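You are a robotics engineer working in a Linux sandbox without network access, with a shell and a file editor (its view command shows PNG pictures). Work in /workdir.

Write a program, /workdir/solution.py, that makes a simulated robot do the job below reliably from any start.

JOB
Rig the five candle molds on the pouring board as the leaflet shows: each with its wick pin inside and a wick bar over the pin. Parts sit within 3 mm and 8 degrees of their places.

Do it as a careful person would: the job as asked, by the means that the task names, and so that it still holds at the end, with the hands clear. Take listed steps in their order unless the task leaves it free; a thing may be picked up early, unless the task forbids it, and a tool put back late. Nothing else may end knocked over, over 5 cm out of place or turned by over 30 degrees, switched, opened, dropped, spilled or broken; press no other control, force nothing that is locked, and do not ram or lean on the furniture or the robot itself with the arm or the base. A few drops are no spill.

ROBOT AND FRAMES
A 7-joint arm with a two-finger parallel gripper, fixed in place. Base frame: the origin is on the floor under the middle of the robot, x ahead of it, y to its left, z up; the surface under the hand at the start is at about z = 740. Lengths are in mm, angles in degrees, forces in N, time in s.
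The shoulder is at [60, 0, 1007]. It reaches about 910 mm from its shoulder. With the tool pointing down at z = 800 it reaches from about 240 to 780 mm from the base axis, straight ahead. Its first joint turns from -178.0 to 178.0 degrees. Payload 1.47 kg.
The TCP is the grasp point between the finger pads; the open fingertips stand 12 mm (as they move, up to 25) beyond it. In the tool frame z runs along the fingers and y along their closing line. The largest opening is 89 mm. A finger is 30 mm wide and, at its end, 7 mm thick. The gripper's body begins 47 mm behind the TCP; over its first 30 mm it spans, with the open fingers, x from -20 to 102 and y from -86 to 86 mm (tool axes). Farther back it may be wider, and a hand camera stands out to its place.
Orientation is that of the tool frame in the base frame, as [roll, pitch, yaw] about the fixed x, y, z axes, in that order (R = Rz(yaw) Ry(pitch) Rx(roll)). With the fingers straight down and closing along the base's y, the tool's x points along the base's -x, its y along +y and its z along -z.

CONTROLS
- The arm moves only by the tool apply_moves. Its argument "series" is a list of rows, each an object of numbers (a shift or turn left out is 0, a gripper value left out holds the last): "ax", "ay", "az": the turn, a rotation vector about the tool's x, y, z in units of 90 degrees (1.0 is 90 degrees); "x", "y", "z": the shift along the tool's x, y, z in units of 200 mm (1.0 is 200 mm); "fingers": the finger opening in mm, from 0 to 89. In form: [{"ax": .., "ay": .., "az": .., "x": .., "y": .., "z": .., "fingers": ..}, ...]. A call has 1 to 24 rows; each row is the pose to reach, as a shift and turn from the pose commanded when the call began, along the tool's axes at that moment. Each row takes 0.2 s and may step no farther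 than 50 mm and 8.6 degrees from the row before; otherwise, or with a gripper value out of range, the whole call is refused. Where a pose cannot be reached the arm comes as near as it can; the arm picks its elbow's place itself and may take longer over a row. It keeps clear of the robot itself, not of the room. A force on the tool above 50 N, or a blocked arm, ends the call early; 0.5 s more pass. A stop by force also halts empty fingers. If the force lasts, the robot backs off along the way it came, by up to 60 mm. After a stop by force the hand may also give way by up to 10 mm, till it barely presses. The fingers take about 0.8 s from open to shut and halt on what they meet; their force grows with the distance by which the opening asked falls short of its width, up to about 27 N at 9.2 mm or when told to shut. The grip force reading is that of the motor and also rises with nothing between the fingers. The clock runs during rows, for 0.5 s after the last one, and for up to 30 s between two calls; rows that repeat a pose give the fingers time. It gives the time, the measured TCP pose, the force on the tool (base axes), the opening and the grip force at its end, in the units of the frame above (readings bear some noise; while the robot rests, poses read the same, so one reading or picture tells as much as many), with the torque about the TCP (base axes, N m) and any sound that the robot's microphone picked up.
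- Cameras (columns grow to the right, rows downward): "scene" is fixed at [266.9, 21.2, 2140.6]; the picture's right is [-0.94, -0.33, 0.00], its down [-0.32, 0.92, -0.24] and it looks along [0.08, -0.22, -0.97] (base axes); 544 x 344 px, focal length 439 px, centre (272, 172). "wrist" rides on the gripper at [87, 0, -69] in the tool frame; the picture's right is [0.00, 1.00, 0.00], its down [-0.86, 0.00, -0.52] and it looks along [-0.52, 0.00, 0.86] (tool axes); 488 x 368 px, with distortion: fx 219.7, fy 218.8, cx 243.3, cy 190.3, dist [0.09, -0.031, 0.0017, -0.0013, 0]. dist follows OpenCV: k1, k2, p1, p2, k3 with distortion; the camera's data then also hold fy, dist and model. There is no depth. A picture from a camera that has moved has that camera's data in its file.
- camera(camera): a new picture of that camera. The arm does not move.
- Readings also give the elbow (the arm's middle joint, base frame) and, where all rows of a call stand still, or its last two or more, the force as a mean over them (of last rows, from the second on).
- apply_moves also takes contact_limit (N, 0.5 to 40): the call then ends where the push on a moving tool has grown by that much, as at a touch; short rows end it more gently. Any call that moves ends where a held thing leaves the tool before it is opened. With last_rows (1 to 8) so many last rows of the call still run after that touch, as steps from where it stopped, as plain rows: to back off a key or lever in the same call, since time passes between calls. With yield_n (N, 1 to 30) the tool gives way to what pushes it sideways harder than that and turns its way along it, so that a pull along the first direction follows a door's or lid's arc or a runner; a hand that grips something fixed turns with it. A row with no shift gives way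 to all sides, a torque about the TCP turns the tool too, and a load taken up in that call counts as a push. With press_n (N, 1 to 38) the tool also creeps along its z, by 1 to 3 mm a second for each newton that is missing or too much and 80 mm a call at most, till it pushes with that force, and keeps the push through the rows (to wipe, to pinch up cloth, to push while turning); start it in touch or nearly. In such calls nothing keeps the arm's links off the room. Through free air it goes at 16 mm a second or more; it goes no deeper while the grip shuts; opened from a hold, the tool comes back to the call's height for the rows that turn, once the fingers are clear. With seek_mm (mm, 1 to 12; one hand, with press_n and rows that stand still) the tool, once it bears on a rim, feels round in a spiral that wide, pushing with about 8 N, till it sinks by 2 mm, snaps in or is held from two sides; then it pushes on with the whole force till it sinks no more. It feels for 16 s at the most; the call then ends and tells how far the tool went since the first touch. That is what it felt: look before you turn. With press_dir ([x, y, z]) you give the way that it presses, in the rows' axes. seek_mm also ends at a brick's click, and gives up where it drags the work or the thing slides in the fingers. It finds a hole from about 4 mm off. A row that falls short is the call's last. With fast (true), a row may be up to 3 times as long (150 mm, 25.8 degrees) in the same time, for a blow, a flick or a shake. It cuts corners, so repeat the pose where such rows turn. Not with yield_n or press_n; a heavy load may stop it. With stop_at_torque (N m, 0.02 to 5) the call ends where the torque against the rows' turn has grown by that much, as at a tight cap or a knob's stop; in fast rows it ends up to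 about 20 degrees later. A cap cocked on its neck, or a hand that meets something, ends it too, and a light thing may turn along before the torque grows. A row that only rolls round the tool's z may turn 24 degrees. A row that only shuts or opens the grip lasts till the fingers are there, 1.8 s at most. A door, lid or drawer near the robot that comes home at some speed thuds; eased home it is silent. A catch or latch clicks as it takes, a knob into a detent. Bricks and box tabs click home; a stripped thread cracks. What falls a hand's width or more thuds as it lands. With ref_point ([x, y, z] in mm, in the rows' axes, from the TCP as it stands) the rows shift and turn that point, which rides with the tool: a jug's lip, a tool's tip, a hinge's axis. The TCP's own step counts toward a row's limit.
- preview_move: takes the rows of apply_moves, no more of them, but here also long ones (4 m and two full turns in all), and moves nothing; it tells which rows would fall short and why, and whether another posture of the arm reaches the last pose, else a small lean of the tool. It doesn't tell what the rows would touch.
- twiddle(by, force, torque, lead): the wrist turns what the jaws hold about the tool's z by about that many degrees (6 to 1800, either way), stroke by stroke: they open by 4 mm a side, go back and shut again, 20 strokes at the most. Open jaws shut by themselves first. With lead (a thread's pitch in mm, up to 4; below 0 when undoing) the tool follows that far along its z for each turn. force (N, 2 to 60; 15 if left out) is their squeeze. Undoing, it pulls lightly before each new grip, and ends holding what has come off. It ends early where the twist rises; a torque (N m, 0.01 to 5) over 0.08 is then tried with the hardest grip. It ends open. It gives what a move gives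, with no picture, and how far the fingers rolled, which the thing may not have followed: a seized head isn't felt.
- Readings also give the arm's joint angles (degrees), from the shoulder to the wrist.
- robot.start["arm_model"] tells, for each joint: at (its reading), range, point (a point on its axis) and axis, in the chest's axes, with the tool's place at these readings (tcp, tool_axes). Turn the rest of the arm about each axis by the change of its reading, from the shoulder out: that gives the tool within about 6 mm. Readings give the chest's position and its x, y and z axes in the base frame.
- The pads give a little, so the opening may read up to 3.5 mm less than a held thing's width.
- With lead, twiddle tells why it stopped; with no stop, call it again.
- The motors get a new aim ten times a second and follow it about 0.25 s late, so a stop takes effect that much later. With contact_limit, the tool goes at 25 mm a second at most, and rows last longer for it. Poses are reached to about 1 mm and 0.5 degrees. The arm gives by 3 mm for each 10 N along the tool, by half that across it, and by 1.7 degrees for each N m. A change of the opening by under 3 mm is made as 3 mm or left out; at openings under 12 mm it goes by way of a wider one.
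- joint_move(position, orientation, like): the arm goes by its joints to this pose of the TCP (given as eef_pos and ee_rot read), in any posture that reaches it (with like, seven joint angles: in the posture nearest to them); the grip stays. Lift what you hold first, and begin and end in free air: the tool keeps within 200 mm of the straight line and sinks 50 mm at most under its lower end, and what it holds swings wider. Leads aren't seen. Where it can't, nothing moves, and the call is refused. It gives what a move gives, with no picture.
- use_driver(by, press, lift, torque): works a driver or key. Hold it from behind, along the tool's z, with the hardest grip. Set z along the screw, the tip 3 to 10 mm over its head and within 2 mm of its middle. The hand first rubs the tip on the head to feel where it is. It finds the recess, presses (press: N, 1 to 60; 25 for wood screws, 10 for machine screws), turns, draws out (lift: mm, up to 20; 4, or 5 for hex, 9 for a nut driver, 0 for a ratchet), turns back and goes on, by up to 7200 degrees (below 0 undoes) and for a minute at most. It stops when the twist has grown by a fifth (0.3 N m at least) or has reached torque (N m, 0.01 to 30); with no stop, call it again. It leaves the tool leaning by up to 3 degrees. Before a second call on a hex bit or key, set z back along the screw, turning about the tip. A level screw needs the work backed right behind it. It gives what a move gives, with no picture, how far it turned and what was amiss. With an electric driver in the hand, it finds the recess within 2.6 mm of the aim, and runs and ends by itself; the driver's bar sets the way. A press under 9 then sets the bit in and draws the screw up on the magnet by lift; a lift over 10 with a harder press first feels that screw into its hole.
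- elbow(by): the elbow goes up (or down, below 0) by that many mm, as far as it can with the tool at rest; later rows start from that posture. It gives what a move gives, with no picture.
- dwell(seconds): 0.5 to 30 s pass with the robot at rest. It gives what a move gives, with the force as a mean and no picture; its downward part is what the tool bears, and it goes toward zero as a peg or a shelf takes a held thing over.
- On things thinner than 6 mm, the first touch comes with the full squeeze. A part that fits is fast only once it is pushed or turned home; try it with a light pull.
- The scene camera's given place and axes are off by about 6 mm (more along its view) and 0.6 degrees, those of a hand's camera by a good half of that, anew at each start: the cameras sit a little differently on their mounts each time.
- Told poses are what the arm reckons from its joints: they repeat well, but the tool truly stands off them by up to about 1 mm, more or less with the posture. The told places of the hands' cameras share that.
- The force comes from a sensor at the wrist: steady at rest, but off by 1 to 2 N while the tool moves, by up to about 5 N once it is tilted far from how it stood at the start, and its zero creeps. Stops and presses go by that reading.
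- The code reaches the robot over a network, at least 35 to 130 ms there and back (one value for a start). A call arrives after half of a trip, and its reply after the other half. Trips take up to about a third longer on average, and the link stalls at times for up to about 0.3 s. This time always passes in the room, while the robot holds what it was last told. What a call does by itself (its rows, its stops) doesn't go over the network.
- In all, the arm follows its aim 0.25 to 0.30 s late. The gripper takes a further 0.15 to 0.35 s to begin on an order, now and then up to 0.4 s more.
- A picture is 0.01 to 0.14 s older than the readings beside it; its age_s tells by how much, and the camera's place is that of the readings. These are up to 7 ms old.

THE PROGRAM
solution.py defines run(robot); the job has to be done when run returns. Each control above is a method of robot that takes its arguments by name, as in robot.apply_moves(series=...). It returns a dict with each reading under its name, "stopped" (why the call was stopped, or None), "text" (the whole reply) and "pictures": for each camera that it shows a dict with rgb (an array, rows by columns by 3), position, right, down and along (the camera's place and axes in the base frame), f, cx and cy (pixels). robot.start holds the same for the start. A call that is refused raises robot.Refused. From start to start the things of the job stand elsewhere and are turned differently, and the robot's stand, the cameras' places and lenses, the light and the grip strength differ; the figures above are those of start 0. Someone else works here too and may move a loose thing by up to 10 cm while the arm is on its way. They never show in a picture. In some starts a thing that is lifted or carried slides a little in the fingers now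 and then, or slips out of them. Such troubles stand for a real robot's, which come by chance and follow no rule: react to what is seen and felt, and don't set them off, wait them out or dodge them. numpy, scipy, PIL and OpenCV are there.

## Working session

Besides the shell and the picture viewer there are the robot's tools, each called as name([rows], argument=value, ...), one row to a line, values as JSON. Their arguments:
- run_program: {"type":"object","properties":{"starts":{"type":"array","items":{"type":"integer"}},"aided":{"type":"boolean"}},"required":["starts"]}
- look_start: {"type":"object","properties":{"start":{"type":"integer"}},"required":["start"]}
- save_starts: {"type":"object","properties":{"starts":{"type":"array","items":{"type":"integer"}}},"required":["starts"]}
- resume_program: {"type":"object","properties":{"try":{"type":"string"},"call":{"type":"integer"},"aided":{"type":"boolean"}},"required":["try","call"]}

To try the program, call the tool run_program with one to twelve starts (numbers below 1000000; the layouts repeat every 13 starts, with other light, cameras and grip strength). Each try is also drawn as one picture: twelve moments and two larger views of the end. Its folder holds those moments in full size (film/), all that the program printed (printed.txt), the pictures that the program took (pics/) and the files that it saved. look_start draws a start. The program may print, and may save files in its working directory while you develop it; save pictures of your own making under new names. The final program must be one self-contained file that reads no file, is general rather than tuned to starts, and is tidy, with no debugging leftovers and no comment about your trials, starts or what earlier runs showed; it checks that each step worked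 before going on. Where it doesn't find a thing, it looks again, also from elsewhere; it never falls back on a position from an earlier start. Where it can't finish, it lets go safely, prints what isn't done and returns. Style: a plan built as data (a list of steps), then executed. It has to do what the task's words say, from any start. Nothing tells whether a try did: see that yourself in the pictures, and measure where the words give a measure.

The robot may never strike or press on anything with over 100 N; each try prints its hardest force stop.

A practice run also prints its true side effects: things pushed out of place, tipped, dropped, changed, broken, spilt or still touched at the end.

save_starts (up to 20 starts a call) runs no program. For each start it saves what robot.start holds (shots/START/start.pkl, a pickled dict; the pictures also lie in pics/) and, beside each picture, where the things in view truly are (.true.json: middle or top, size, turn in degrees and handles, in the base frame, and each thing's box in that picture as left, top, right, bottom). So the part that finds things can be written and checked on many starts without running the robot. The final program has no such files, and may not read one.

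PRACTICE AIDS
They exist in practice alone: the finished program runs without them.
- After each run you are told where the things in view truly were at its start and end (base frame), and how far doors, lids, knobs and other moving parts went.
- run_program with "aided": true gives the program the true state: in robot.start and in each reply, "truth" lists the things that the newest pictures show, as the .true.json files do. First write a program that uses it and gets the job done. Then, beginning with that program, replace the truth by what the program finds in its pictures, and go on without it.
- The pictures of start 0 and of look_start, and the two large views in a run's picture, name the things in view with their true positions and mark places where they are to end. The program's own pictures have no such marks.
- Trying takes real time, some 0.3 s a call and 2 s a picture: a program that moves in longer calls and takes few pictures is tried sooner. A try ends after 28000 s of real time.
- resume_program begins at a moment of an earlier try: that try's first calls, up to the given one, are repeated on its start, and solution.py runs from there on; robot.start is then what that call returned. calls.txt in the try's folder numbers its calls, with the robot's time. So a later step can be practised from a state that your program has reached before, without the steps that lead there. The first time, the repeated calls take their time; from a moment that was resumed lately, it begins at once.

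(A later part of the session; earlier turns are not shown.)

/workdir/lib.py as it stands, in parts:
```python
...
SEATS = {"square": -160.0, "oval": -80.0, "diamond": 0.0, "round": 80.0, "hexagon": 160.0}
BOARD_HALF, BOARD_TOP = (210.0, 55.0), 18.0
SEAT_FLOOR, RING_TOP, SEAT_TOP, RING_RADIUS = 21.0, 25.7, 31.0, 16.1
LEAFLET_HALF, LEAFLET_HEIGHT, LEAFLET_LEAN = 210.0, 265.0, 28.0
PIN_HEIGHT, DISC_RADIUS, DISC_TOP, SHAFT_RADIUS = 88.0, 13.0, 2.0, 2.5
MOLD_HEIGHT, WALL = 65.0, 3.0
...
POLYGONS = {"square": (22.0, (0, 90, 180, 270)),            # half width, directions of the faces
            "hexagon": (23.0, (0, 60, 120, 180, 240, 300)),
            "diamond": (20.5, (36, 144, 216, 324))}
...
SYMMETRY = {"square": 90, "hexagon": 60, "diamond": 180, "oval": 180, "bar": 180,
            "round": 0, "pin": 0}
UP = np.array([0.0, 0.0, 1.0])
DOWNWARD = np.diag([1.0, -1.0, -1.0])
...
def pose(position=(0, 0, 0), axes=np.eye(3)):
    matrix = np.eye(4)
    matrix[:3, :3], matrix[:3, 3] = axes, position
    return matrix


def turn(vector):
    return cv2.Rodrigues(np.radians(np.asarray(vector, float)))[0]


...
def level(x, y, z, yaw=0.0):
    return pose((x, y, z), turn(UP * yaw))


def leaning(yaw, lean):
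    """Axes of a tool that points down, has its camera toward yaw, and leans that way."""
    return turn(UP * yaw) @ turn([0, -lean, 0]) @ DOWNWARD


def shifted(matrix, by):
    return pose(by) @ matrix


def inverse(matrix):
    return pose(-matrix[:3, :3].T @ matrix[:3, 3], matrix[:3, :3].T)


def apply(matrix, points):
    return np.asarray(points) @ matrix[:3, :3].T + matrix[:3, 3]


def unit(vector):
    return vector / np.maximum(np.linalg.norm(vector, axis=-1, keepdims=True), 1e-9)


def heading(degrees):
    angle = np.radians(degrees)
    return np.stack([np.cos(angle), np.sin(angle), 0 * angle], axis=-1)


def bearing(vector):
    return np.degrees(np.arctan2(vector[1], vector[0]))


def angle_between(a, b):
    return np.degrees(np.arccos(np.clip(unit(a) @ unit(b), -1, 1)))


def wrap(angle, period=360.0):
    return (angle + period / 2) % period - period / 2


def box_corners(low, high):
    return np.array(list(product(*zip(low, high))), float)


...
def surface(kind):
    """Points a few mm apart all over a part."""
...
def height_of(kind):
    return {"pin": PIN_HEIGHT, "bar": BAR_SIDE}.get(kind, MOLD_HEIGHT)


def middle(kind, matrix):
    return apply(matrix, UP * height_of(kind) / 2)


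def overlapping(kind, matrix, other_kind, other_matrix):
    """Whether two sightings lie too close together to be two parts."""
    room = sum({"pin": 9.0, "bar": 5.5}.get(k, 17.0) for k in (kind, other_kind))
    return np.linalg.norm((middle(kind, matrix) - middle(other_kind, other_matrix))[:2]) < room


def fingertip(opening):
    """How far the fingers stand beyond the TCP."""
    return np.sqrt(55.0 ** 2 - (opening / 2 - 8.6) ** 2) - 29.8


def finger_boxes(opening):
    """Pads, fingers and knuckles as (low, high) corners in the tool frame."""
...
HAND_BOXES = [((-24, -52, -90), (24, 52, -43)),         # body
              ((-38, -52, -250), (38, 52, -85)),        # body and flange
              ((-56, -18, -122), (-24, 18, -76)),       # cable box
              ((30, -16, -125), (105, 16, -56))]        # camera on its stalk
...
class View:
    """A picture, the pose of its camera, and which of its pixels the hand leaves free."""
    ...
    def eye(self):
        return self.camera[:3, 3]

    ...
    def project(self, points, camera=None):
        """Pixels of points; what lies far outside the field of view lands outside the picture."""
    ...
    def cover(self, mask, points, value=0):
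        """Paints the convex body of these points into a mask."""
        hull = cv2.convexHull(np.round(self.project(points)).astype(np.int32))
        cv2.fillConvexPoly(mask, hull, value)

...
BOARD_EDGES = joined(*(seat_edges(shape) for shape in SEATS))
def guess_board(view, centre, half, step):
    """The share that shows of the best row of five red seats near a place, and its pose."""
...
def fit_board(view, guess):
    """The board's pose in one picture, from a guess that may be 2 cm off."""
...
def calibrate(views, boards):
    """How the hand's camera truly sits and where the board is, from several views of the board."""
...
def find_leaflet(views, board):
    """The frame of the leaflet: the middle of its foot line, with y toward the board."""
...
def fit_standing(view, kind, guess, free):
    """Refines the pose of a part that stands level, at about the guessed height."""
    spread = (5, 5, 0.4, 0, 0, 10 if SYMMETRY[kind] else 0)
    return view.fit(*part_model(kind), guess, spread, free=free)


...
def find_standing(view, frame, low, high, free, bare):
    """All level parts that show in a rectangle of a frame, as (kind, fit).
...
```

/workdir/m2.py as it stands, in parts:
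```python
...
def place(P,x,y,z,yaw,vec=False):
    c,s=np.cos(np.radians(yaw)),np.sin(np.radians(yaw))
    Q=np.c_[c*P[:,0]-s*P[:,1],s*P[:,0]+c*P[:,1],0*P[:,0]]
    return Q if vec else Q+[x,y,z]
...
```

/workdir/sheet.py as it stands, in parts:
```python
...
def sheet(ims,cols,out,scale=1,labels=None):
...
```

```bash
cd /workdir && cat > src/d_arm.py <<'EOF'

# ------------------------------------------------------------------------------------------------
# The arm
# ------------------------------------------------------------------------------------------------

Posture = namedtuple("Posture", "elbow wrist spare")


class Trouble(Exception):
    """A step did not work out."""


class Arm:
    """Moves the tool through poses, and keeps the newest readings."""

    def __init__(self, robot):
        self.robot, self.reading = robot, robot.start
        model = robot.start["arm_model"]
        joints = np.array(model["point"]) + robot.start["chest position"]
        self.shoulder = joints[1]
        self.upper_arm = np.linalg.norm(joints[3] - joints[1])
        self.forearm = np.linalg.norm(joints[4] - joints[3])
        behind = joints[5] - model["tcp"] - robot.start["chest position"]
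        self.wrist_back = -behind @ model["axis"][6]
        self.wrist_aside = np.linalg.norm(np.cross(behind, model["axis"][6]))
        self.mount = np.eye(4)
        self.camera_place = inverse(self.tool) @ View(robot.start["pictures"]["wrist"]).told

    @property
    def tool(self):
        axes = Rotation.from_euler("xyz", self.reading["ee_rot"], degrees=True).as_matrix()
        return pose(self.reading["eef_pos"], axes)

    @property
    def opening(self):
        return self.reading["gripper_width"]

    def outward(self, point):
        return bearing(point - self.shoulder)

    def coordinates(self, tool):
        """Position, twist from outward, and tilt from straight down: moves are linear in these."""
        forward = tool[:3, 2]
        tilt = unit(np.array([forward[1], -forward[0], 0])) * angle_between(-UP, forward)
        yaw = bearing(turn(-tilt) @ tool[:3, 0])
        return np.r_[tool[:3, 3], wrap(yaw - self.outward(tool[:3, 3])), turn(UP * -yaw) @ tilt]

    def from_coordinates(self, values):
        yaw = self.outward(values[:3]) + values[3]
        return pose(values[:3], turn(UP * yaw) @ turn(values[4:]) @ DOWNWARD)

    def between(self, start, end, step):
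        """Evenly spaced poses after start, up to end."""
        a, b = self.coordinates(start), self.coordinates(end)
        swing = abs(b[3] - a[3] + wrap(self.outward(b[:3]) - self.outward(a[:3])))
        count = int(np.ceil(max(np.linalg.norm(b[:3] - a[:3]) / step,
                                np.hypot(np.linalg.norm(b[4:] - a[4:]), swing) / 6.5, 0.5)))
        return [self.from_coordinates(a + (b - a) * (k + 1) / count) for k in range(count)]

    def through(self, waypoints, step=35.0):
        poses = [self.tool]
        for waypoint in waypoints:
            poses += self.between(poses[-1], waypoint, step)
        return poses[1:]

    def posture(self, tool):
        """Where elbow and wrist are with the elbow up, and how much reach there is to spare."""
        flange = tool[:3, 3] - self.wrist_back * tool[:3, 2] - self.shoulder
        hinge = heading(bearing(flange) + 90)
        wrist = flange - self.wrist_aside * unit(np.cross(tool[:3, 2], hinge))
        span = np.linalg.norm(wrist)
        cosine = (span ** 2 + self.upper_arm ** 2 - self.forearm ** 2) / (2 * span * self.upper_arm)
        elbow = turn(-hinge * np.degrees(np.arccos(np.clip(cosine, -1, 1)))) @ wrist / span
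        return Posture(self.shoulder + self.upper_arm * elbow, self.shoulder + wrist,
                       self.upper_arm + self.forearm - span)

    def run(self, poses, opening=None, **options):
        """Goes through closely spaced poses. Tells whether it got to the last one."""
        for first in range(0, len(poses), 24):
            origin, rows = inverse(self.tool), []
            for target in poses[first:first + 24]:
                change = origin @ target
                spin = Rotation.from_matrix(change[:3, :3]).as_rotvec(degrees=True)
                values = np.r_[change[:3, 3] / 200, spin / 90].tolist()
                rows.append(dict(zip(("x", "y", "z", "ax", "ay", "az"), values)))
                if opening is not None:
                    rows[-1]["fingers"] = float(np.clip(opening, 0, 89))
            self.reading = self.robot.apply_moves(series=rows, **options)
            if self.reading["stopped"] or np.linalg.norm(self.tool[:3, 3] - target[:3, 3]) > 6:
                return False
        return True

    def move(self, *waypoints, step=35.0, opening=None):
        """Goes through waypoints in free air and comes to rest."""
        if not self.run(self.through(waypoints, step) + [waypoints[-1]], opening):
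            raise Trouble(f"the arm stopped short ({self.reading['stopped'] or 'out of reach'})")

    def feel(self, target, step, force):
        """Goes to a pose until it touches something. Tells how far it stayed above the pose."""
        self.run(self.through([target], step), contact_limit=force)
        return self.tool[2, 3] - target[2, 3]

    def grip(self, opening):
        self.run([self.tool] * 3, opening)

    def unwind(self, target):
        """Goes to a pose by the joints, into the posture with the elbow up."""
        like = [self.outward(target[:3, 3]), 10, 0, 95, 0, 75, 0]
        angles = Rotation.from_matrix(target[:3, :3]).as_euler("xyz", degrees=True)
        self.reading = self.robot.joint_move(position=target[:3, 3].tolist(),
                                             orientation=angles.tolist(), like=like)

    def look(self):
        picture = self.robot.camera(camera="wrist")["pictures"]["wrist"]
        return View(picture, self.mount, self.tool, self.opening)

    def viewpoint(self, point, distance, twist=0.0, lean=0.0, slant=15.0):
        """A tool pose whose camera sees the point slant degrees off the tool's axis."""
        axes = leaning(self.outward(point) + twist, lean)
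        sight = turn([0, -slant, 0]) @ UP * distance
        return pose(point - axes @ (sight + self.camera_place[:3, 3]), axes)
EOF
cat > src/e_bench.py <<'EOF'

# ------------------------------------------------------------------------------------------------
# What is known of the bench
# ------------------------------------------------------------------------------------------------

def grid(low, high, step):
    axes = [np.linspace(a, b, int(abs(b - a) / step) + 1) for a, b in zip(low, high)]
    return np.array(list(product(*axes)))


def leaflet_surface():
    """Points on the two faces of the leaflet's stand and on its ends."""
    across, up, back = grid((-1, 0, 0), (1, 1, 1), 0.05).T
    shell = (abs(across) > 0.99) | (back < 0.01) | (back > 0.99)
    front = -up * LEAFLET_HEIGHT * np.tan(np.radians(LEAFLET_LEAN))
    depth = front - back * (1 - up) * LEAFLET_DEPTH
    return np.c_[across * LEAFLET_HALF, depth, up * LEAFLET_HEIGHT][shell]


BOARD_BOXES = [((-BOARD_HALF[0], -BOARD_HALF[1], 0), (*BOARD_HALF, BOARD_TOP)),
               ((-234, -13, 0), (234, 13, 9))]
BOARD_SURFACE = np.concatenate([grid(low[:2] + high[2:], high, 6) for low, high in BOARD_BOXES]
                               + [BOARD_EDGES.points])
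LEAFLET_SURFACE = leaflet_surface()


class Part:
    def __init__(self, kind, matrix, trust=1.0):
        self.kind, self.pose, self.trust = kind, matrix, trust

    @property
    def points(self):
        return apply(self.pose, surface(self.kind))


class Bench:
    """The board, the leaflet, the loose parts, and the parts that are in place."""

    def __init__(self, board, leaflet):
        self.board, self.leaflet = board, leaflet
        self.loose, self.rigged = [], {}

    @property
    def table(self):
        return self.board[2, 3]

    def place_of(self, step):
        """The pose in which the part of a step has to end."""
        if step.kind == "bar":
            return self.board @ level(SEATS[step.seat], 0, SEAT_FLOOR + MOLD_HEIGHT, 90)
        return self.board @ level(SEATS[step.seat], 0, SEAT_FLOOR)

    def obstacles(self, without=None, also=()):
        """Points on everything that stands on the table, each with a radius to keep clear."""
        parts = [part for part in (*self.loose, *self.rigged.values(), *also) if part is not without]
        groups = [(apply(self.board, BOARD_SURFACE), 1.0), (apply(self.leaflet, LEAFLET_SURFACE), 9.0)]
        groups += [(part.points, 1.5) for part in parts]
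        return np.concatenate([np.c_[points, np.full(len(points), radius)] for points, radius in groups])

    def on_table(self, point):
        x, y, _ = apply(inverse(self.board), point)
        return WORK_AREA[0][0] < x < WORK_AREA[1][0] and WORK_AREA[0][1] < y < WORK_AREA[1][1]

    def masks(self, view):
        """The pixels in which a loose part may show, and those in which the table may show."""
        free = view.free.copy()
        view.cover(free, apply(self.leaflet, LEAFLET_SURFACE * 1.02))
        for part in self.rigged.values():
            view.cover(free, part.points)
        bare = free.copy()
        for low, high in BOARD_BOXES:
            view.cover(bare, apply(self.board, box_corners(low, high)))
        return free, bare

    def note(self, view):
        """Brings the list of loose parts up to date with a picture."""
        free, bare = self.masks(view)
        below = apply(inverse(self.board), view.eye)
        low = np.maximum(below[:2] - below[2], np.array(WORK_AREA[0]) - 40)
        high = np.minimum(below[:2] + below[2], np.array(WORK_AREA[1]) + 40)
        for part in list(self.loose):
            part.trust *= 0.9
            if self.gone(view, part, bare):
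                self.loose.remove(part)
        for kind, fit in find_standing(view, self.board, low, high, free, bare):
            distance = np.linalg.norm(view.eye - fit.pose[:3, 3])
            part = Part(kind, fit.pose, fit.support * fit.seen ** 2 * min(1, 250 / distance))
            rivals = [old for old in self.loose if overlapping(kind, fit.pose, old.kind, old.pose)]
            if self.on_table(fit.pose[:3, 3]) and all(part.trust > old.trust for old in rivals):
                self.loose = [old for old in self.loose if old not in rivals] + [part]

    def gone(self, view, part, bare):
        """Whether a picture has a plain view of a part's place, and the part is not there."""
        if np.linalg.norm(view.eye - part.pose[:3, 3]) > 380:
            return False
        plain = bare.copy()
        for other in self.loose:
            if other is not part and other.kind != "pin":
                view.cover(plain, other.points)
        fit = fit_standing(view, part.kind, part.pose, plain)
        return fit.seen > 0.9 and fit.support < 0.3
EOF
cat > src/f_plan.py <<'EOF'

# ------------------------------------------------------------------------------------------------
# Choosing grasps and ways
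# ------------------------------------------------------------------------------------------------

# grip is the pose of the tool in the part's frame. A grasp that is not snug lets the part turn
# in the fingers, so it only serves to bring the part to a better spot.
Grasp = namedtuple("Grasp", "grip width opening snug cost")
SNUG_DIRECTIONS = {"bar": {90: 0.0, 270: 0.0, 0: 3.0, 180: 3.0}, "oval": {90: 0.0, 270: 0.0},
                   **{shape: dict.fromkeys(faces, 0.0) for shape, (_, faces) in POLYGONS.items()}}
LEANS = (0, 10, -10, 20, -20, 30, -30, 40, 50, 60)
BITE, TIP_GAP, CARRY, RELEASE = 12.0, 2.5, 128.0, 11.0
REGRASP_COST = 10.0


def lowest(tool, opening):
    return apply(tool, box_corners((-15, -opening / 2 - 7, 0),
                                   (15, opening / 2 + 7, fingertip(opening))))[:, 2].min()


def variants(kind, matrix):
    """The poses of a part that look the same as this one."""
    return [matrix @ level(0, 0, 0, yaw) for yaw in range(0, 360, SYMMETRY[kind] or 15)]


class Planner:
    """Weighs poses of the tool by reach and by the room around the hand."""

    def __init__(self, arm, bench):
        self.arm, self.bench = arm, bench

    def room(self, tool, opening, obstacles, held=None):
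        """The least distance from the hand, the forearm and a held part to anything else."""
        boxes = finger_boxes(opening) + HAND_BOXES
        if held is not None:
            boxes.append((held.min(0), held.max(0)))
        low, high = np.array(boxes).transpose(1, 0, 2)[:, :, None]
        local = apply(inverse(tool), obstacles[:, :3])
        near = (abs(local[:, :2] - [25, 0]) < 130).all(1) & (local[:, 2] < 130)
        gaps = np.maximum(np.maximum(low - local[near], local[near] - high), 0)
        hand = (np.sqrt((gaps ** 2).sum(2).min(0)) - obstacles[near, 3]).min(initial=50)
        elbow, wrist, _ = self.arm.posture(tool)
        links = wrist + np.outer([0, 0.2, 0.4, 0.6], elbow - wrist)
        forearm = np.linalg.norm(obstacles[::3, None, :3] - links, axis=2).min() - 75
        corners = apply(tool, HAND_CORNERS)
        table = min(corners[:, 2].min(), wrist[2] - 70) - self.bench.table
        wall = apply(inverse(self.bench.leaflet), corners)[:, 1].min() + LEAFLET_DEPTH
        return min(hand, forearm, table, wall)

    def raised(self, tool, held=None):
        """The pose straight above at which fingers and held part pass over everything."""
        bottom = lowest(tool, 17.0)
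        if held is not None:
            bottom = min(bottom, apply(tool, held)[:, 2].min())
        return shifted(tool, UP * max(self.bench.table + CARRY - bottom, 0))

    def cost(self, tool, opening, obstacles, held):
        """How awkward a pose is to go down to; infinite where it can't be done."""
        twist, *tilt = self.arm.coordinates(tool)[3:]
        if abs(twist) + 0.7 * np.linalg.norm(tilt) > 140:
            return np.inf
        spare = min(self.arm.posture(each).spare for each in (tool, self.raised(tool, held)))
        room = self.room(tool, opening, obstacles) if spare > 6 else 0
        if room < 2:
            return np.inf
        return (twist / 100) ** 2 + (max(40 - spare, 0) / 17) ** 2 + (max(14 - room, 0) / 4) ** 2

    def grasps(self, part, obstacles):
        """All ways to take a part, the easiest first."""
        kind, points, found = part.kind, surface(part.kind), []
        around = dict.fromkeys(range(0, 360, 15), 0.0)
        snug = SNUG_DIRECTIONS.get(kind, around)
        anchor = apply(part.pose, UP * {"pin": 64.0, "bar": 0.0}.get(kind, MOLD_HEIGHT - BITE))
        for direction, lean in product({**around, **snug}, LEANS):
            within = points[(abs(points @ heading(direction + 90)) < 18)
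                            & (points[:, 2] > (DISC_TOP if kind == "pin" else -1))]
            width = np.ptp(within @ heading(direction))
            if direction not in snug and kind == "bar" and abs(wrap(direction - 90, 180)) > 30:
                continue
            axes = leaning(bearing(part.pose[:3, 0]) + direction + 90, lean)
            tool = pose(anchor - axes[:, 2] * (fingertip(width) - BITE), axes)
            tool = shifted(tool, UP * max(self.bench.table + TIP_GAP - lowest(tool, width), 0))
            grip = inverse(part.pose) @ tool
            held = apply(inverse(grip), points)
            base = (lean / 22) ** 2 + snug.get(direction, 4.0)
            for margin, extra in ((22, 0.0), (12, 1.5)):
                opening = min(width + margin, 88)
                cost = base + extra + self.cost(tool, opening, obstacles, held)
                if cost < np.inf:
                    found.append(Grasp(grip, width, opening, direction in snug, cost))
        return sorted(found, key=lambda grasp: grasp.cost)

    def best_goal(self, kind, grip, width, goals, obstacles):
        """The easiest of several poses to put a held part in, with its cost."""
        held = apply(inverse(grip), surface(kind))
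        costs = [self.cost(goal @ grip, width + RELEASE, obstacles, held) for goal in goals]
        return min(costs), goals[int(np.argmin(costs))]

    def spots(self, part):
        """Poses on free spots of the table in front of the board, from near to far."""
        others = self.bench.obstacles(part)[:, :2]
        places = apply(self.bench.board, grid((-300, 130, 0), (300, 290, 0), 40))
        places = [place for place in places
                  if 380 < np.linalg.norm((place - self.arm.shoulder)[:2]) < 640
                  and np.linalg.norm(others - place[:2], axis=1).min() > 70]
        places.sort(key=lambda place: np.linalg.norm(place - part.pose[:3, 3]))
        return [level(*place, yaw) for place in places[:3] for yaw in range(0, 360, 30)]

    def best_grasp(self, part, place=None):
        """The easiest grasp that brings a part to its place, or to a free spot, with its cost."""
        obstacles, spots = self.bench.obstacles(part), self.spots(part)
        best = (np.inf, None)
        for grasp in self.grasps(part, obstacles):
            if grasp.cost >= best[0]:
                break
            ways = [(REGRASP_COST, spots)]
            if place is not None and grasp.snug:
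                ways.insert(0, (0.0, variants(part.kind, place)))
            for extra, goals in ways:
                if goals and grasp.cost + extra < best[0]:
                    cost = grasp.cost + extra + self.best_goal(part.kind, grasp.grip, grasp.width,
                                                               goals, obstacles)[0]
                    best = min(best, (cost, grasp), key=lambda item: item[0])
        return best

    def route(self, target, opening, held=None):
        """Waypoints of a clear way from where the tool is to a pose in free air."""
        obstacles, start = self.bench.obstacles(), self.arm.tool
        halfway = (self.arm.coordinates(start) + self.arm.coordinates(target)) / 2
        inward = -heading(self.arm.outward(halfway[:3]))
        ways = [[target]]
        for back, up in ((70, 0), (70, 60), (150, 60), (220, 120)):
            shift = np.r_[back * inward + up * UP, np.zeros(4)]
            ways.append([self.arm.from_coordinates(halfway + shift), target])
            ways.append([shifted(start, shift[:3]), shifted(target, shift[:3]), target])
        needed = min(12, *(self.room(end, opening, obstacles, held) - 1 for end in (start, target)))
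        for way in ways:
            if all(self.arm.posture(tool).spare > 2
                   and self.room(tool, opening, obstacles, held) > needed
                   for tool in self.arm.through(way, 25.0)):
                return way
        raise Trouble("there is no clear way")
EOF
python3 - <<'EOF'
s=open('/workdir/src/a_geom.py').read()
s=s.replace("LEAFLET_HALF, LEAFLET_HEIGHT, LEAFLET_LEAN = 210.0, 265.0, 28.0","LEAFLET_HALF, LEAFLET_HEIGHT, LEAFLET_DEPTH, LEAFLET_LEAN = 210.0, 265.0, 193.0, 28.0\nWORK_AREA = ((-600.0, -320.0), (600.0, 405.0))")
s+='''HAND_CORNERS = np.concatenate([box_corners(*box) for box in HAND_BOXES])
'''
open('/workdir/src/a_geom.py','w').write(s)
EOF
cat src/[a-f]_*.py > lib.py
cat > p1.py <<'EOF'
from lib import *; import pickle,json,time,sys
Step=namedtuple('Step','kind seat')
def kind_of(n): return {'wick pin':'pin','wick bar':'bar','hexagonal mold':'hexagon'}.get(n,n.split()[0])
class R: pass
YAW0={'square':0,'hexagon':0,'diamond':0,'oval':0}
def world(s):
    r=R(); r.start=pickle.load(open(f'shots/{s}/start.pkl','rb')); arm=Arm(r)
    T=json.load(open(f'shots/{s}/pics/000_scene.true.json'))['things']
    try: b,lf=pickle.load(open(f'w{s}.pkl','rb'))
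    except:
        D=pickle.load(open(f'runs/005_start{s}/log.pkl','rb')); b=D['board']
        V=[View(e['pic'],np.eye(4),e['tool'],e['opening']) for e in D['log']]
        F=[fit_board(v,D['board']) for v in V]; ok=[i for i,f in enumerate(F) if f.support>.45 and f.seen>.3]
        mount,b,miss=calibrate([V[i] for i in ok],[F[i].pose for i in ok])
        V=[View(e['pic'],mount,e['tool'],e['opening']) for e in D['log']]
        lf=find_leaflet(V[7:10],b); pickle.dump((b,lf),open(f'w{s}.pkl','wb'))
    B=Bench(b,lf); B.loose=[Part(kind_of(t['name']),level(*t['centre'][:2],b[2,3],t['yaw'])) for t in T if t['name']!='leaflet']
    return arm,B
if __name__=='__main__':
  for s in range(12):
    arm,B=world(s); P=Planner(arm,B); out=[]; t=time.time()
    for st in [Step(k or seat,seat) for k in ('pin',None,'bar') for seat in SEATS]:
        c=[(P.best_grasp(p,B.place_of(st)),p) for p in B.loose if p.kind==st.kind]
        (cost,g),p=min(c,key=lambda x:x[0][0])
        q=apply(inverse(B.board),p.pose[:3,3])
        if cost>6:
            if g is None: out.append(f'{st.kind}@{q[0]:.0f},{q[1]:.0f} NONE')
            else:
                tool=p.pose@g.grip; co=arm.coordinates(tool)
                out.append(f'{st.kind}@{q[0]:.0f},{q[1]:.0f} c{cost:.0f}/{g.cost:.0f} tw{co[3]:.0f} ln{-co[5]:.0f} w{g.width:.0f} {"" if g.snug else "askew"} room{P.room(tool,g.opening,B.obstacles(p)):.0f} sp{arm.posture(tool).spare:.0f}')
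        B.loose.remove(p); p.pose=B.place_of(st); B.rigged[st]=p
    print(s,round(time.time()-t),'s',' | '.join(out))
EOF
time python3 p1.py
```

```text
0 15 s bar@226,143 c7/4 tw54 ln-20 w68  room32 sp165 | bar@40,103 c9/1 tw-8 ln20 w15  room21 sp307
1 13 s bar@-307,44 c7/5 tw-85 ln-20 w68  room42 sp64 | bar@98,-90 c13/3 tw3 ln10 w15  room8 sp73 | bar@-300,-169 c14/7 tw32 ln50 w15  room36 sp19
2 16 s bar@129,192 c7/4 tw78 ln-20 w68  room42 sp260 | bar@36,-103 c13/4 tw-60 ln10 w15  room9 sp39
3 18 s bar@115,143 c7/4 tw36 ln-20 w68  room13 sp182 | bar@-2,-93 c21/11 tw29 ln10 w31 askew room3 sp69
4 16 s bar@-225,134 c7/4 tw80 ln-20 w68  room15 sp186 | bar@-192,-108 c22/12 tw-54 ln20 w31 askew room5 sp44 | bar@28,75 NONE
5 16 s bar@-191,236 c7/4 tw-56 ln-20 w68  room30 sp245 | bar@-181,116 c8/7 tw-47 ln20 w68  room10 sp252 | bar@-47,-97 c18/10 tw-53 ln10 w15  room3 sp50
6 18 s bar@1,156 c7/4 tw-61 ln-20 w68  room22 sp229 | bar@-42,-98 c14/5 tw-77 ln10 w15  room7 sp33
7 16 s round@264,-200 c17/15 tw-39 ln50 w48  room3 sp20 | bar@-31,262 c6/4 tw-32 ln-20 w68  room42 sp290 | bar@77,-100 c19/9 tw39 ln10 w31 askew room5 sp57
8 13 s bar@-80,89 c8/5 tw18 ln30 w68  room14 sp322 | bar@-358,-131 c14/5 tw-29 ln30 w15  room46 sp13 | bar@-138,-99 c16/6 tw78 ln-0 w15  room12 sp21
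9 13 s diamond@367,-111 c14/4 tw-12 ln40 w41  room50 sp26 | bar@126,225 c7/4 tw-57 ln-20 w68  room42 sp242
10 14 s oval@241,-89 c16/6 tw1 ln20 w56 askew room36 sp39 | bar@-130,124 c6/4 tw-5 ln20 w68  room15 sp283 | bar@-16,-96 c26/15 tw-44 ln10 w31 askew room3 sp26
11 13 s bar@-396,150 c7/4 tw-49 ln-20 w68  room42 sp118 | bar@30,-110 c12/12 tw-37 ln20 w68  room4 sp88 | bar@-97,-98 c17/7 tw22 ln10 w19 askew room8 sp83
real	3m28.538s
user	3m24.686s
sys	0m3.545s
```

```bash
cd /workdir && python3 - <<'EOF'
s=open('src/e_bench.py').read()
s=s.replace('''    def obstacles(self, without=None, also=()):
        """Points on everything that stands on the table, each with a radius to keep clear."""
        parts = [part for part in (*self.loose, *self.rigged.values(), *also) if part is not without]
''','''    def obstacles(self, without=None, seat=None):
        """Points on everything but one part and what is in one seat, each with a radius."""
        parts = [part for part in self.loose if part is not without]
        parts += [part for step, part in self.rigged.items() if step.seat != seat]
''')
open('src/e_bench.py','w').write(s)
s=open('src/f_plan.py').read()
old=s[s.index('    def best_goal('):s.index('    def spots(')]
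new='''    def best_goal(self, part, grasp, goals, seat=None):
        """The easiest of several poses to put a held part in, with its cost."""
        held = apply(inverse(grasp.grip), surface(part.kind))
        obstacles = self.bench.obstacles(part, seat)
        return min(((self.cost(goal @ grasp.grip, grasp.width + RELEASE, obstacles, held), goal)
                    for goal in goals), key=lambda item: item[0], default=(np.inf, None))

'''
s=s.replace(old,new)
old=s[s.index('    def best_grasp('):s.index('    def route(')]
new='''    def best_grasp(self, part, step=None):
        """The easiest grasp that brings a part to its place, or to a free spot, with its cost."""
        best, spots = (np.inf, None), self.spots(part)
        for grasp in self.grasps(part):
            if step and grasp.snug and grasp.cost < best[0]:
                goals = variants(part.kind, self.bench.place_of(step))
                cost = grasp.cost + self.best_goal(part, grasp, goals, step.seat)[0]
                best = min(best, (cost, grasp), key=lambda item: item[0])
            if grasp.cost + REGRASP_COST < best[0]:
                cost = grasp.cost + REGRASP_COST + self.best_goal(part, grasp, spots)[0]
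                best = min(best, (cost, grasp), key=lambda item: item[0])
        return best

'''
s=s.replace(old,new)
s=s.replace('''    def grasps(self, part, obstacles):''','''    def grasps(self, part):''').replace('''        around = dict.fromkeys(range(0, 360, 15), 0.0)
''','''        obstacles = self.bench.obstacles(part)
        around = dict.fromkeys(range(0, 360, 15), 0.0)
''')
open('src/f_plan.py','w').write(s)
s=open('p1.py').read().replace("P.best_grasp(p,B.place_of(st))","P.best_grasp(p,st)").replace("Step=namedtuple('Step','kind seat')\n","")
open('p1.py','w').write(s)
EOF
cat > src/g_job.py <<'EOF'

# ------------------------------------------------------------------------------------------------
# The job
# ------------------------------------------------------------------------------------------------

Step = namedtuple("Step", "kind seat")
BOARD_VIEWS = [(-90, 0), (-90, -25), (0, 0), (0, 25), (90, 0), (90, 25)]
TABLE_VIEWS = [(-300, 170), (0, 170), (300, 170), (300, -60), (0, -60), (-300, -60)]


class Job:
    def __init__(self, robot):
        self.robot, self.arm = robot, Arm(robot)
        self.bench = self.planner = None

    def survey(self):
        arm = self.arm
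        _, board = guess_board(View(self.robot.start["pictures"]["scene"]), arm.shoulder, 900, 6)
        first = arm.viewpoint(board[:3, 3], 360, 0, 10, 10)
        arm.unwind(first)
        arm.move(first, opening=0)
        views = [arm.look()]
        _, guess = guess_board(views[0], board[:3, 3], 350, 3)
        board = max((fit_board(views[0], guess @ level(0, 0, 0, yaw)) for yaw in (0, 180)),
                    key=lambda fit: fit.support).pose
        for twist, lean in BOARD_VIEWS:
            arm.move(arm.viewpoint(board[:3, 3] + UP * 30, 230, twist, lean, 20))
            views.append(arm.look())
        for x, y in TABLE_VIEWS:
            arm.move(arm.viewpoint(apply(board, [x, y, 0]), 330, 0, 20, 20))
            views.append(arm.look())
        fits = [(view, fit_board(view, board)) for view in views]
        fits = [(view, fit.pose) for view, fit in fits if fit.support > 0.45 and fit.seen > 0.3]
        arm.mount, board, miss = calibrate(*zip(*fits))
        for view in views:
            view.camera = view.told @ arm.mount
        self.bench = Bench(board, find_leaflet(views[-3:], board))
        self.planner = Planner(arm, self.bench)
        for view in views[-6:]:
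            self.bench.note(view, 1.0)
        log("survey", board[:3, 3].round(1), round(miss, 2), len(self.bench.loose))

    def travel(self, target, opening=None, held=None):
        room = self.arm.opening if opening is None else max(opening, self.arm.opening)
        self.arm.move(*self.planner.route(target, room, held), opening=opening)

    def choose(self, step):
        options = [(*self.planner.best_grasp(part, step), part)
                   for part in self.bench.loose if part.kind == step.kind]
        if not options:
            raise Trouble("no part")
        cost, grasp, part = min(options, key=lambda option: option[0])
        if grasp is None:
            raise Trouble("no grasp")
        return part, grasp

    def pick(self, step, part=None):
        arm, bench, planner = self.arm, self.bench, self.planner
        for _ in range(5):
            part, grasp = self.choose(step)
            self.travel(planner.raised(part.pose @ grasp.grip), 70)
            mark("hover", part)
            view = arm.look()
            bench.note(view)
            fit = fit_standing(view, part.kind, part.pose, view.free)
            log("hover", step, round(fit.support, 2), round(fit.seen, 2), (fit.pose - part.pose)[:3, 3].round(1))
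            near = [other for other in bench.loose if overlapping(part.kind, part.pose, other.kind, other.pose)]
            if fit.support > 0.45 and len(near) == 1 and near[0].kind == part.kind:
                part = near[0]
                part.pose = fit.pose
                cost, grasp = planner.best_grasp(part, step)
                if grasp is not None:
                    break
        else:
            raise Trouble("part not confirmed")
        tool = part.pose @ grasp.grip
        log("grasp", round(cost, 1), arm.coordinates(tool)[3:].round(), round(grasp.width), grasp.snug)
        self.travel(planner.raised(tool), grasp.opening)
        arm.move(shifted(tool, UP * min(height_of(part.kind) + 20, 55)))
        short = arm.feel(tool, 5, 6)
        arm.grip(grasp.width - 12)
        mark("closed", part)
        view = arm.look()
        fit = fit_standing(view, part.kind, part.pose, view.free)
        log("closed", round(short, 1), arm.opening, arm.reading["grasp_force"], arm.reading["ft_force"], round(fit.support, 2), round(fit.seen, 2), (fit.pose - part.pose)[:3, 3].round(1))
        if arm.opening < grasp.width - 8 or arm.opening < 1:
            raise Trouble("missed")
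        if fit.support > 0.3:
            part.pose = fit.pose
        bench.loose.remove(part)
        grasp = grasp._replace(grip=inverse(part.pose) @ arm.tool)
        held = apply(inverse(grasp.grip), surface(part.kind))
        arm.move(planner.raised(arm.tool, held), step=20)
        mark("lifted", part, grasp)
        arm.look()
        return part, grasp

    def put(self, step, part, grasp):
        arm, bench, planner = self.arm, self.bench, self.planner
        held = apply(inverse(grasp.grip), surface(part.kind))
        cost, goal = planner.best_goal(part, grasp, variants(part.kind, bench.place_of(step)), step.seat)
        direct = grasp.snug and cost < REGRASP_COST
        if not direct:
            cost, goal = planner.best_goal(part, grasp, planner.spots(part))
        tool = goal @ grasp.grip
        self.travel(planner.raised(tool, held), None, held)
        mark("over", part, grasp, goal)
        arm.look()
        gap = 28 if part.kind == "bar" and direct else 15
        arm.move(shifted(tool, UP * gap), step=15)
        mark("low", part, grasp, goal)
        arm.look()
        short = arm.feel(shifted(tool, UP * -4), 1.0, 4)
        mark("down", part, grasp, goal)
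        arm.look()
        log("down", direct, round(short - 4, 1), arm.reading["ft_force"], arm.opening, arm.reading["stopped"])
        arm.grip(arm.opening + RELEASE + 2)
        arm.move(planner.raised(arm.tool), step=20)
        part.pose = goal
        mark("left", part, grasp, goal)
        arm.look()
        if direct:
            bench.rigged[step] = part
        else:
            bench.loose.append(part)

    def rig(self, step):
        for _ in range(3):
            self.put(step, *self.pick(step))
            if step in self.bench.rigged:
                return


def run(robot):
    job = Job(robot)
    job.survey()
    for step in [Step(kind or seat, seat) for kind in ("pin", None, "bar") for seat in SEATS]:
        try:
            job.rig(step)
        except Trouble as trouble:
            log("TROUBLE", step, trouble)
            break
EOF
cat > src/z_dev.py <<'EOF'

# ---- development only ----
import pickle as _pickle, time as _time
_LOG, _TEXT, _MARK, _JOB = [], [], [None], [None]
def log(*a):
    _TEXT.append(f"[{_N[0]}] " + " ".join(str(x) for x in a))
def mark(name, part=None, grasp=None, goal=None):
    _MARK[0] = dict(name=name, kind=part and part.kind, part=part and part.pose.copy(), grip=grasp and grasp.grip.copy(), goal=goal)
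_N = [0]
class _Robot:
    def __init__(self, robot): self._r, self.start, self.Refused, self.last = robot, robot.start, robot.Refused, robot.start
    def __getattr__(self, name):
        f = getattr(self._r, name)
        def call(**k):
            r = f(**k); _N[0] += 1
            if "eef_pos" in r:
                self.last = r
                if r["stopped"] and "contact" not in str(r["stopped"]) or "sound" in r["text"]: log("  !", r["stopped"], r.get("sound"), "width", r["gripper_width"])
            if name == "camera":
                job = _JOB[0]
                _LOG.append(dict(n=_N[0], pic=r["pictures"][k["camera"]], truth=r.get("truth"), tool=job.arm.tool, opening=job.arm.opening, mount=job.arm.mount,
                                 board=job.bench and job.bench.board, leaflet=job.bench and job.bench.leaflet, reading={a: b for a, b in self.last.items() if a not in ("pictures", "truth", "arm_model")}, **(_MARK[0] or dict(name="look"))))
                _MARK[0] = None
            return r
        return call
_run, _init = run, Job.__init__
def _new_init(self, robot):
    _JOB[0] = self; _init(self, robot)
Job.__init__ = _new_init
def run(robot):
    try:
        _run(_Robot(robot))
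    finally:
        open("log.txt", "w").write("\n".join(_TEXT) + "\n")
        for e in _LOG: e["pic"] = {k: v for k, v in e["pic"].items() if k != "rgb"}
        _pickle.dump(_LOG, open("log.pkl", "wb"))
EOF
python3 - <<'EOF'
s=open('/workdir/src/e_bench.py').read()
s=s.replace("def note(self, view):","def note(self, view, fading=0.9):").replace("part.trust *= 0.9","part.trust *= fading")
open('/workdir/src/e_bench.py','w').write(s)
EOF
cat > build.sh <<'EOF'
cd /workdir; cat src/[a-g]_*.py > lib.py; cat lib.py src/z_dev.py > solution.py; python3 -m pyflakes solution.py 2>/dev/null || python3 -c "import solution"
EOF
sh build.sh; df -h /workdir | tail -1; du -sh runs/005_start4 runs/005_start4/*
```

```text
/dev/vda        252G  1.6G   80G   2% /
14M	runs/005_start4
```

run_program(starts=[0], aided=true)

```text
start 0: the program ran to its end; ended at 94 s after 53 calls; force stops 0; side effects: none; picture: runs/007_start0/film.png
truly, at the start (base frame, mm): wick pin middle [302.0, -351.0, 784.0], turned 156.0 degrees; wick pin middle [226.0, -712.0, 784.0], turned -151.0 degrees; wick pin middle [250.0, -446.0, 784.0], turned 103.0 degrees; wick pin middle [425.0, -625.0, 784.0], turned -65.0 degrees; wick pin middle [130.0, -446.0, 784.0], turned 8.0 degrees; hexagonal mold middle [352.0, -445.0, 772.0], turned -174.0 degrees; round mold middle [591.0, -22.0, 772.0], turned 112.0 degrees; diamond mold middle [672.0, -200.0, 772.0], turned -128.0 degrees; oval mold middle [710.0, -311.0, 772.0], turned -93.0 degrees; square mold middle [328.0, -127.0, 772.0], turned 90.0 degrees; wick bar middle [425.0, -341.0, 746.0], turned -51.0 degrees; wick bar middle [528.0, -181.0, 746.0], turned 123.0 degrees; wick bar middle [217.0, -580.0, 746.0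], turned 69.0 degrees; wick bar middle [352.0, -249.0, 746.0], turned 140.0 degrees; wick bar middle [79.0, -501.0, 746.0], turned -11.0 degrees
truly, at the end (base frame, mm): wick pin middle [357.0, -554.0, 805.0], turned 156.0 degrees; wick pin middle [226.0, -712.0, 784.0], turned -151.0 degrees; wick pin middle [250.0, -446.0, 784.0], turned 103.0 degrees; wick pin middle [425.0, -625.0, 784.0], turned -65.0 degrees; wick pin middle [130.0, -447.0, 784.0], turned 7.0 degrees; hexagonal mold middle [352.0, -445.0, 772.0], turned -174.0 degrees; round mold middle [591.0, -22.0, 772.0], turned 112.0 degrees; diamond mold middle [672.0, -200.0, 772.0], turned -128.0 degrees; oval mold middle [710.0, -311.0, 772.0], turned -93.0 degrees; square mold middle [328.0, -127.0, 772.0], turned 90.0 degrees; wick bar middle [425.0, -341.0, 746.0], turned -51.0 degrees; wick bar middle [528.0, -181.0, 746.0], turned 123.0 degrees; wick bar middle [217.0, -580.0, 746.0], turned 69.0 degrees; wick bar middle [352.0, -249.0, 746.0], turned 140.0 degrees; wick bar middle [79.0, -501.0, 746.0], turned -11.0 degrees
```

```bash
cd /workdir && cat runs/007_start0/log.txt; ls runs/007_start0 runs/007_start0/pics | head -70; tail -28 runs/007_start0/calls.txt
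```

```text
[27] survey [ 469.4 -441.9  740.1] 0.24 16
[29] hover Step(kind='pin', seat='square') 0.88 1.0 [ 0.2  0.6 -0. ]
[29] grasp 0.0 [-5.  0.  0.  0.] 5 True
[34] closed 0.4 4.8 25.0 [-0.1, 0.0, -0.3] 0.78 1.0 [ 1.1  1.1 -0.1]
[41]   ! stopped in row 14: the force on the tool changed by as much as was asked; the commanded pose now lies on the row's line, as far along as the tool got None width 4.8
[42] down True 5.3 [-0.4, 0.3, -0.5] 4.8 stopped in row 14: the force on the tool changed by as much as was asked; the commanded pose now lies on the row's line, as far along as the tool got
[47] hover Step(kind='pin', seat='oval') 0.88 1.0 [ 2.1  0.9 -0. ]
[47] grasp 0.0 [6. 0. 0. 0.] 4 True
[52] closed -0.8 4.8 25.1 [-0.2, 0.4, -0.1] 0.82 1.0 [-0.4  0.8 -0. ]
[53]   ! stopped in row 5: the held thing left the tool; the commanded pose is now the measured one None width 0.0
[53] TROUBLE Step(kind='pin', seat='oval') the arm stopped short (stopped in row 5: the held thing left the tool; the commanded pose is now the measured one)
runs/007_start0:
calls.txt
film
film.png
log.pkl
log.txt
pics
printed.txt
solution.py

runs/007_start0/pics:
000_scene.json
000_scene.png
000_wrist.json
000_wrist.png
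004_wrist.json
004_wrist.png
006_wrist.json
006_wrist.png
009_wrist.json
009_wrist.png
011_wrist.json
011_wrist.png
014_wrist.json
014_wrist.png
016_wrist.json
016_wrist.png
019_wrist.json
019_wrist.png
021_wrist.json
021_wrist.png
024_wrist.json
024_wrist.png
026_wrist.json
026_wrist.png
028_wrist.json
028_wrist.png
031_wrist.json
031_wrist.png
033_wrist.json
033_wrist.png
036_wrist.json
036_wrist.png
042_wrist.json
042_wrist.png
044_wrist.json
044_wrist.png
047_wrist.json
047_wrist.png
049_wrist.json
049_wrist.png
052_wrist.json
052_wrist.png
055_wrist.json
055_wrist.png
058_wrist.json
058_wrist.png
064_wrist.json
064_wrist.png
26 40.2 s apply_moves
27 40.3 s camera
28 56.5 s apply_moves
29 56.5 s camera
30 59.9 s apply_moves
31 60.9 s apply_moves
32 63.7 s apply_moves
33 65.5 s apply_moves
34 65.5 s camera
35 67.8 s apply_moves
36 67.8 s camera
37 70.1 s apply_moves
38 70.1 s camera
39 72.3 s apply_moves
40 72.4 s camera
41 75.7 s apply_moves
42 75.8 s camera
43 77.4 s apply_moves
44 78.8 s apply_moves
45 78.8 s camera
46 83.4 s apply_moves
47 83.5 s camera
48 86.8 s apply_moves
49 87.8 s apply_moves
50 90.8 s apply_moves
51 92.5 s apply_moves
52 92.6 s camera
53 94.2 s apply_moves
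```

```bash
cd /workdir && cat > dv.py <<'EOF'
from lib import *; from sheet import sheet; import pickle,glob,json,sys
np.set_printoptions(suppress=True,linewidth=200,precision=2)
def kind_of(n): return {'wick pin':'pin','wick bar':'bar','hexagonal mold':'hexagon'}.get(n,n.split()[0])
def load(run):
    d=glob.glob(f'/workdir/runs/{run}')[0]; L=pickle.load(open(d+'/log.pkl','rb'))
    P=sorted(glob.glob(d+'/pics/*_wrist.png'),key=lambda p:int(p.split('/')[-1].split('_')[0]))[1:]
    assert len(P)==len(L),(len(P),len(L))
    for e,p in zip(L,P): e['file']=p
    return L
def rgb(e): return cv2.imread(e['file'])[...,::-1].copy()
def view(e,mount=None): return View({**e['pic'],'rgb':rgb(e)},e['mount'] if mount is None else mount,e['tool'],e['opening'])
def things(e):
    t=e['truth']; t=t['things'] if isinstance(t,dict) else t
    return [x for x in (t or []) if x['name']!='leaflet']
def expected(e): return e['tool']@inverse(e['grip']) if e.get('grip') is not None and e['name']!='left' else e['part']
def true_of(e):
    c=middle(e['kind'],expected(e)); T=[t for t in things(e) if kind_of(t['name'])==e['kind']]
    return min(T,key=lambda t:np.linalg.norm(t['centre']-c)) if T else None
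def draw(im,v,pts,col=(0,255,255),s=1):
    for p in v.project(pts): cv2.circle(im,tuple(np.round(((p+.5)*s-.5)*16).astype(int)),8,col,-1,cv2.LINE_AA,4)
def show(E,out='v/a.png',cols=4,s=1,crop=None):
    ims=[rgb(e) for e in E]
    if crop: ims=[i[crop[1]:crop[3],crop[0]:crop[2]] for i in ims]
    sheet(ims,cols,out,s,[f"{e['n']} {e['name']}" for e in E])
EOF
python3 - <<'EOF'
import sys; sys.path.insert(0,'/workdir')
from dv import *
L=load('007_start0')
for e in L[13:]:
    t=true_of(e); print(e['n'],e['name'],middle(e['kind'],expected(e)),t, e['tool'][:3,3], e['reading']['ft_force'])
show(L[13:21])
EOF
```

```text
29 hover [ 301.48 -351.3   784.08] {'name': 'wick pin', 'centre': [302.0, -351.0, 784.0], 'size': [26.0, 26.0, 88.0], 'yaw': 156.0, 'tilt': 0, 'foot_top_z': [740.0, 828.0]} [ 302.4 -350.8  892.7] [-0.2, 0.1, 0.0]
34 closed [ 301.63 -350.66  784.06] {'name': 'wick pin', 'centre': [303.0, -350.0, 784.0], 'size': [26.0, 26.0, 88.0], 'yaw': 156.0, 'tilt': 0, 'foot_top_z': [740.0, 828.0]} [ 302.6 -351.   817. ] [-0.1, 0.0, -0.3]
36 lifted [ 303.16 -349.38  913.01] {'name': 'wick pin', 'centre': [303.0, -350.0, 913.0], 'size': [26.0, 26.0, 88.0], 'yaw': 156.0, 'tilt': 0, 'foot_top_z': [869.0, 957.0]} [ 303.  -350.8  946. ] [-0.1, 0.1, -0.2]
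38 over [ 355.37 -555.08  910.51] {'name': 'wick pin', 'centre': [356.0, -556.0, 907.0], 'size': [26.0, 26.0, 88.0], 'yaw': 154.0, 'tilt': 1, 'foot_top_z': [863.0, 951.0]} [ 355.2 -556.5  943.5] [0.1, 0.1, -0.6]
40 low [ 355.86 -554.68  820.41] {'name': 'wick pin', 'centre': [357.0, -555.0, 817.0], 'size': [26.0, 26.0, 88.0], 'yaw': 154.0, 'tilt': 0, 'foot_top_z': [773.0, 861.0]} [ 355.7 -556.1  853.4] [0.0, 0.2, -0.3]
42 down [ 355.63 -554.23  810.41] {'name': 'wick pin', 'centre': [356.0, -555.0, 807.0], 'size': [26.0, 26.0, 88.0], 'yaw': 154.0, 'tilt': 0, 'foot_top_z': [763.0, 851.0]} [ 355.5 -555.7  843.4] [-0.4, 0.3, -0.5]
45 left [ 356.13 -554.91  805.1 ] {'name': 'wick pin', 'centre': [357.0, -554.0, 805.0], 'size': [26.0, 26.0, 88.0], 'yaw': 156.0, 'tilt': 0, 'foot_top_z': [761.0, 849.0]} [ 355.6 -556.7  893.9] [-0.2, 0.3, -0.3]
47 hover [ 127.2  -446.85  784.07] {'name': 'wick pin', 'centre': [130.0, -446.0, 784.0], 'size': [26.0, 26.0, 88.0], 'yaw': 8.0, 'tilt': 0, 'foot_top_z': [740.0, 828.0]} [ 127.6 -446.3  894. ] [-0.4, 0.3, -0.3]
52 closed [ 129.35 -445.91  784.04] {'name': 'wick pin', 'centre': [130.0, -446.0, 784.0], 'size': [26.0, 26.0, 88.0], 'yaw': 8.0, 'tilt': 0, 'foot_top_z': [740.0, 828.0]} [ 129.2 -446.   816.1] [-0.2, 0.4, -0.1]
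```

View /workdir/v/a.png

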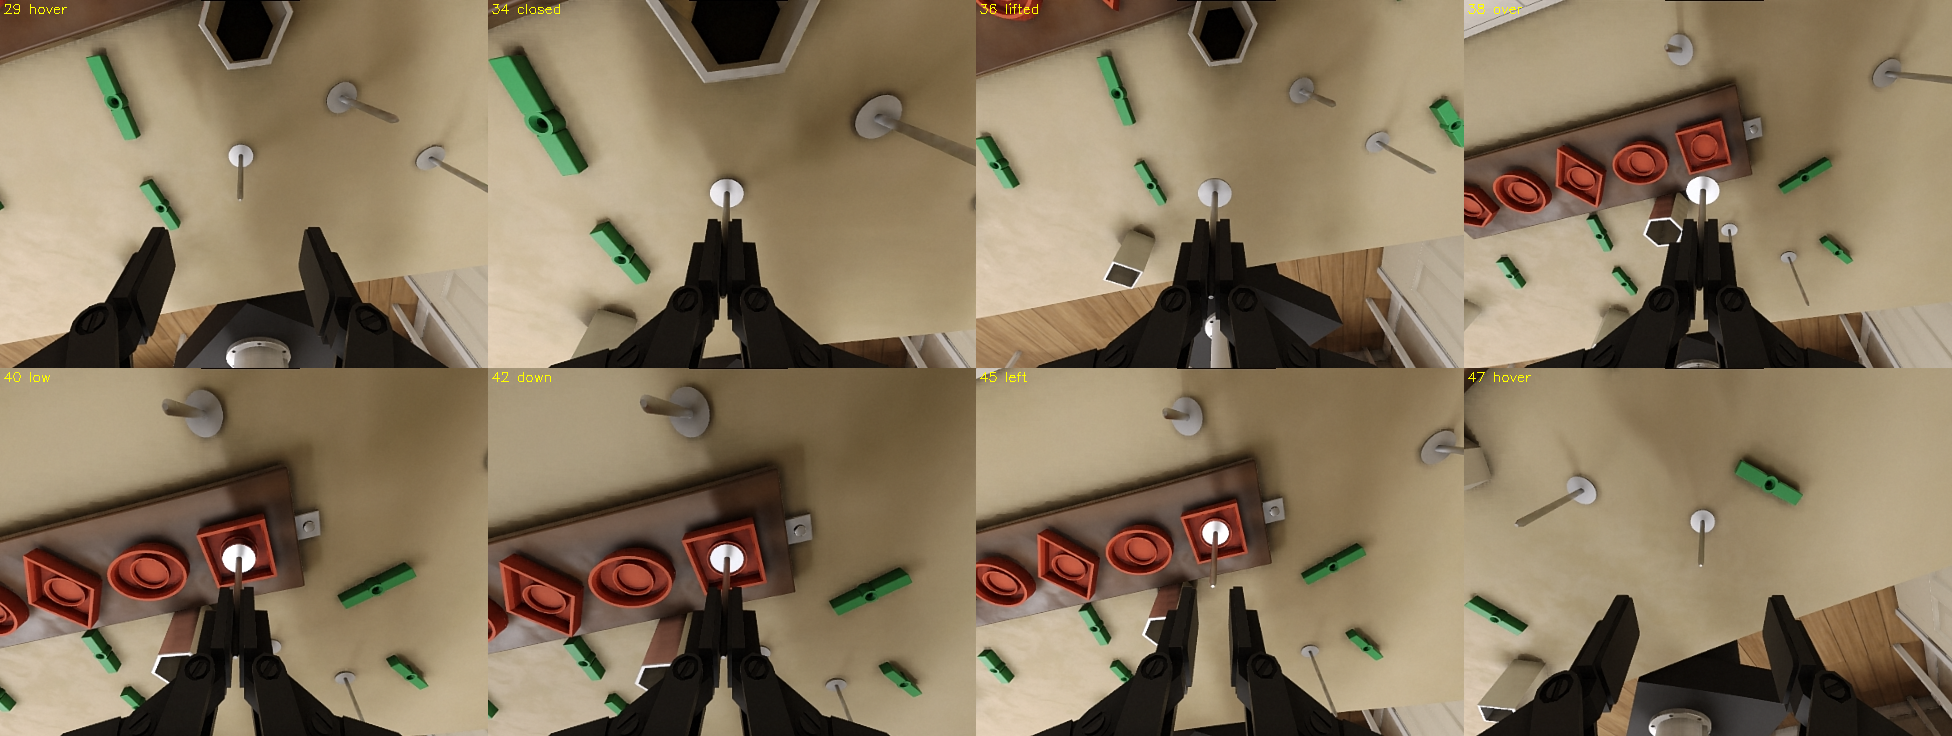

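```bash
cd /workdir && python3 - <<'EOF'
s=open('src/g_job.py').read()
old=s[s.index('    def rig(self'):]
new='''    def rig(self, step):
        for _ in range(4):
            try:
                self.put(step, *self.pick(step))
            except Trouble as trouble:
                log("TROUBLE", step, trouble, self.arm.tool[:3, 3].round())
                self.robot.dwell(seconds=1.0)
                mark("trouble")
                self.arm.look()
                self.arm.move(self.planner.raised(shifted(self.arm.tool, UP * 30)))
                self.arm.grip(70)
                mark("trouble2")
                self.bench.note(self.arm.look())
            if step in self.bench.rigged:
                return


def run(robot):
    job = Job(robot)
    job.survey()
    for step in [Step(kind or seat, seat) for kind in ("pin", None, "bar") for seat in SEATS]:
        job.rig(step)
'''
open('src/g_job.py','w').write(s.replace(old,new))
s=open('src/z_dev.py').read().replace('''"contact" not in str(r["stopped"])''','''"as was asked" not in str(r["stopped"])''')
open('src/z_dev.py','w').write(s)
EOF
sed -i 's/, arm.opening, arm.reading\["stopped"\])/, arm.opening, bool(arm.reading["stopped"]))/' src/g_job.py; sh build.sh
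```

```text
(no output)
```

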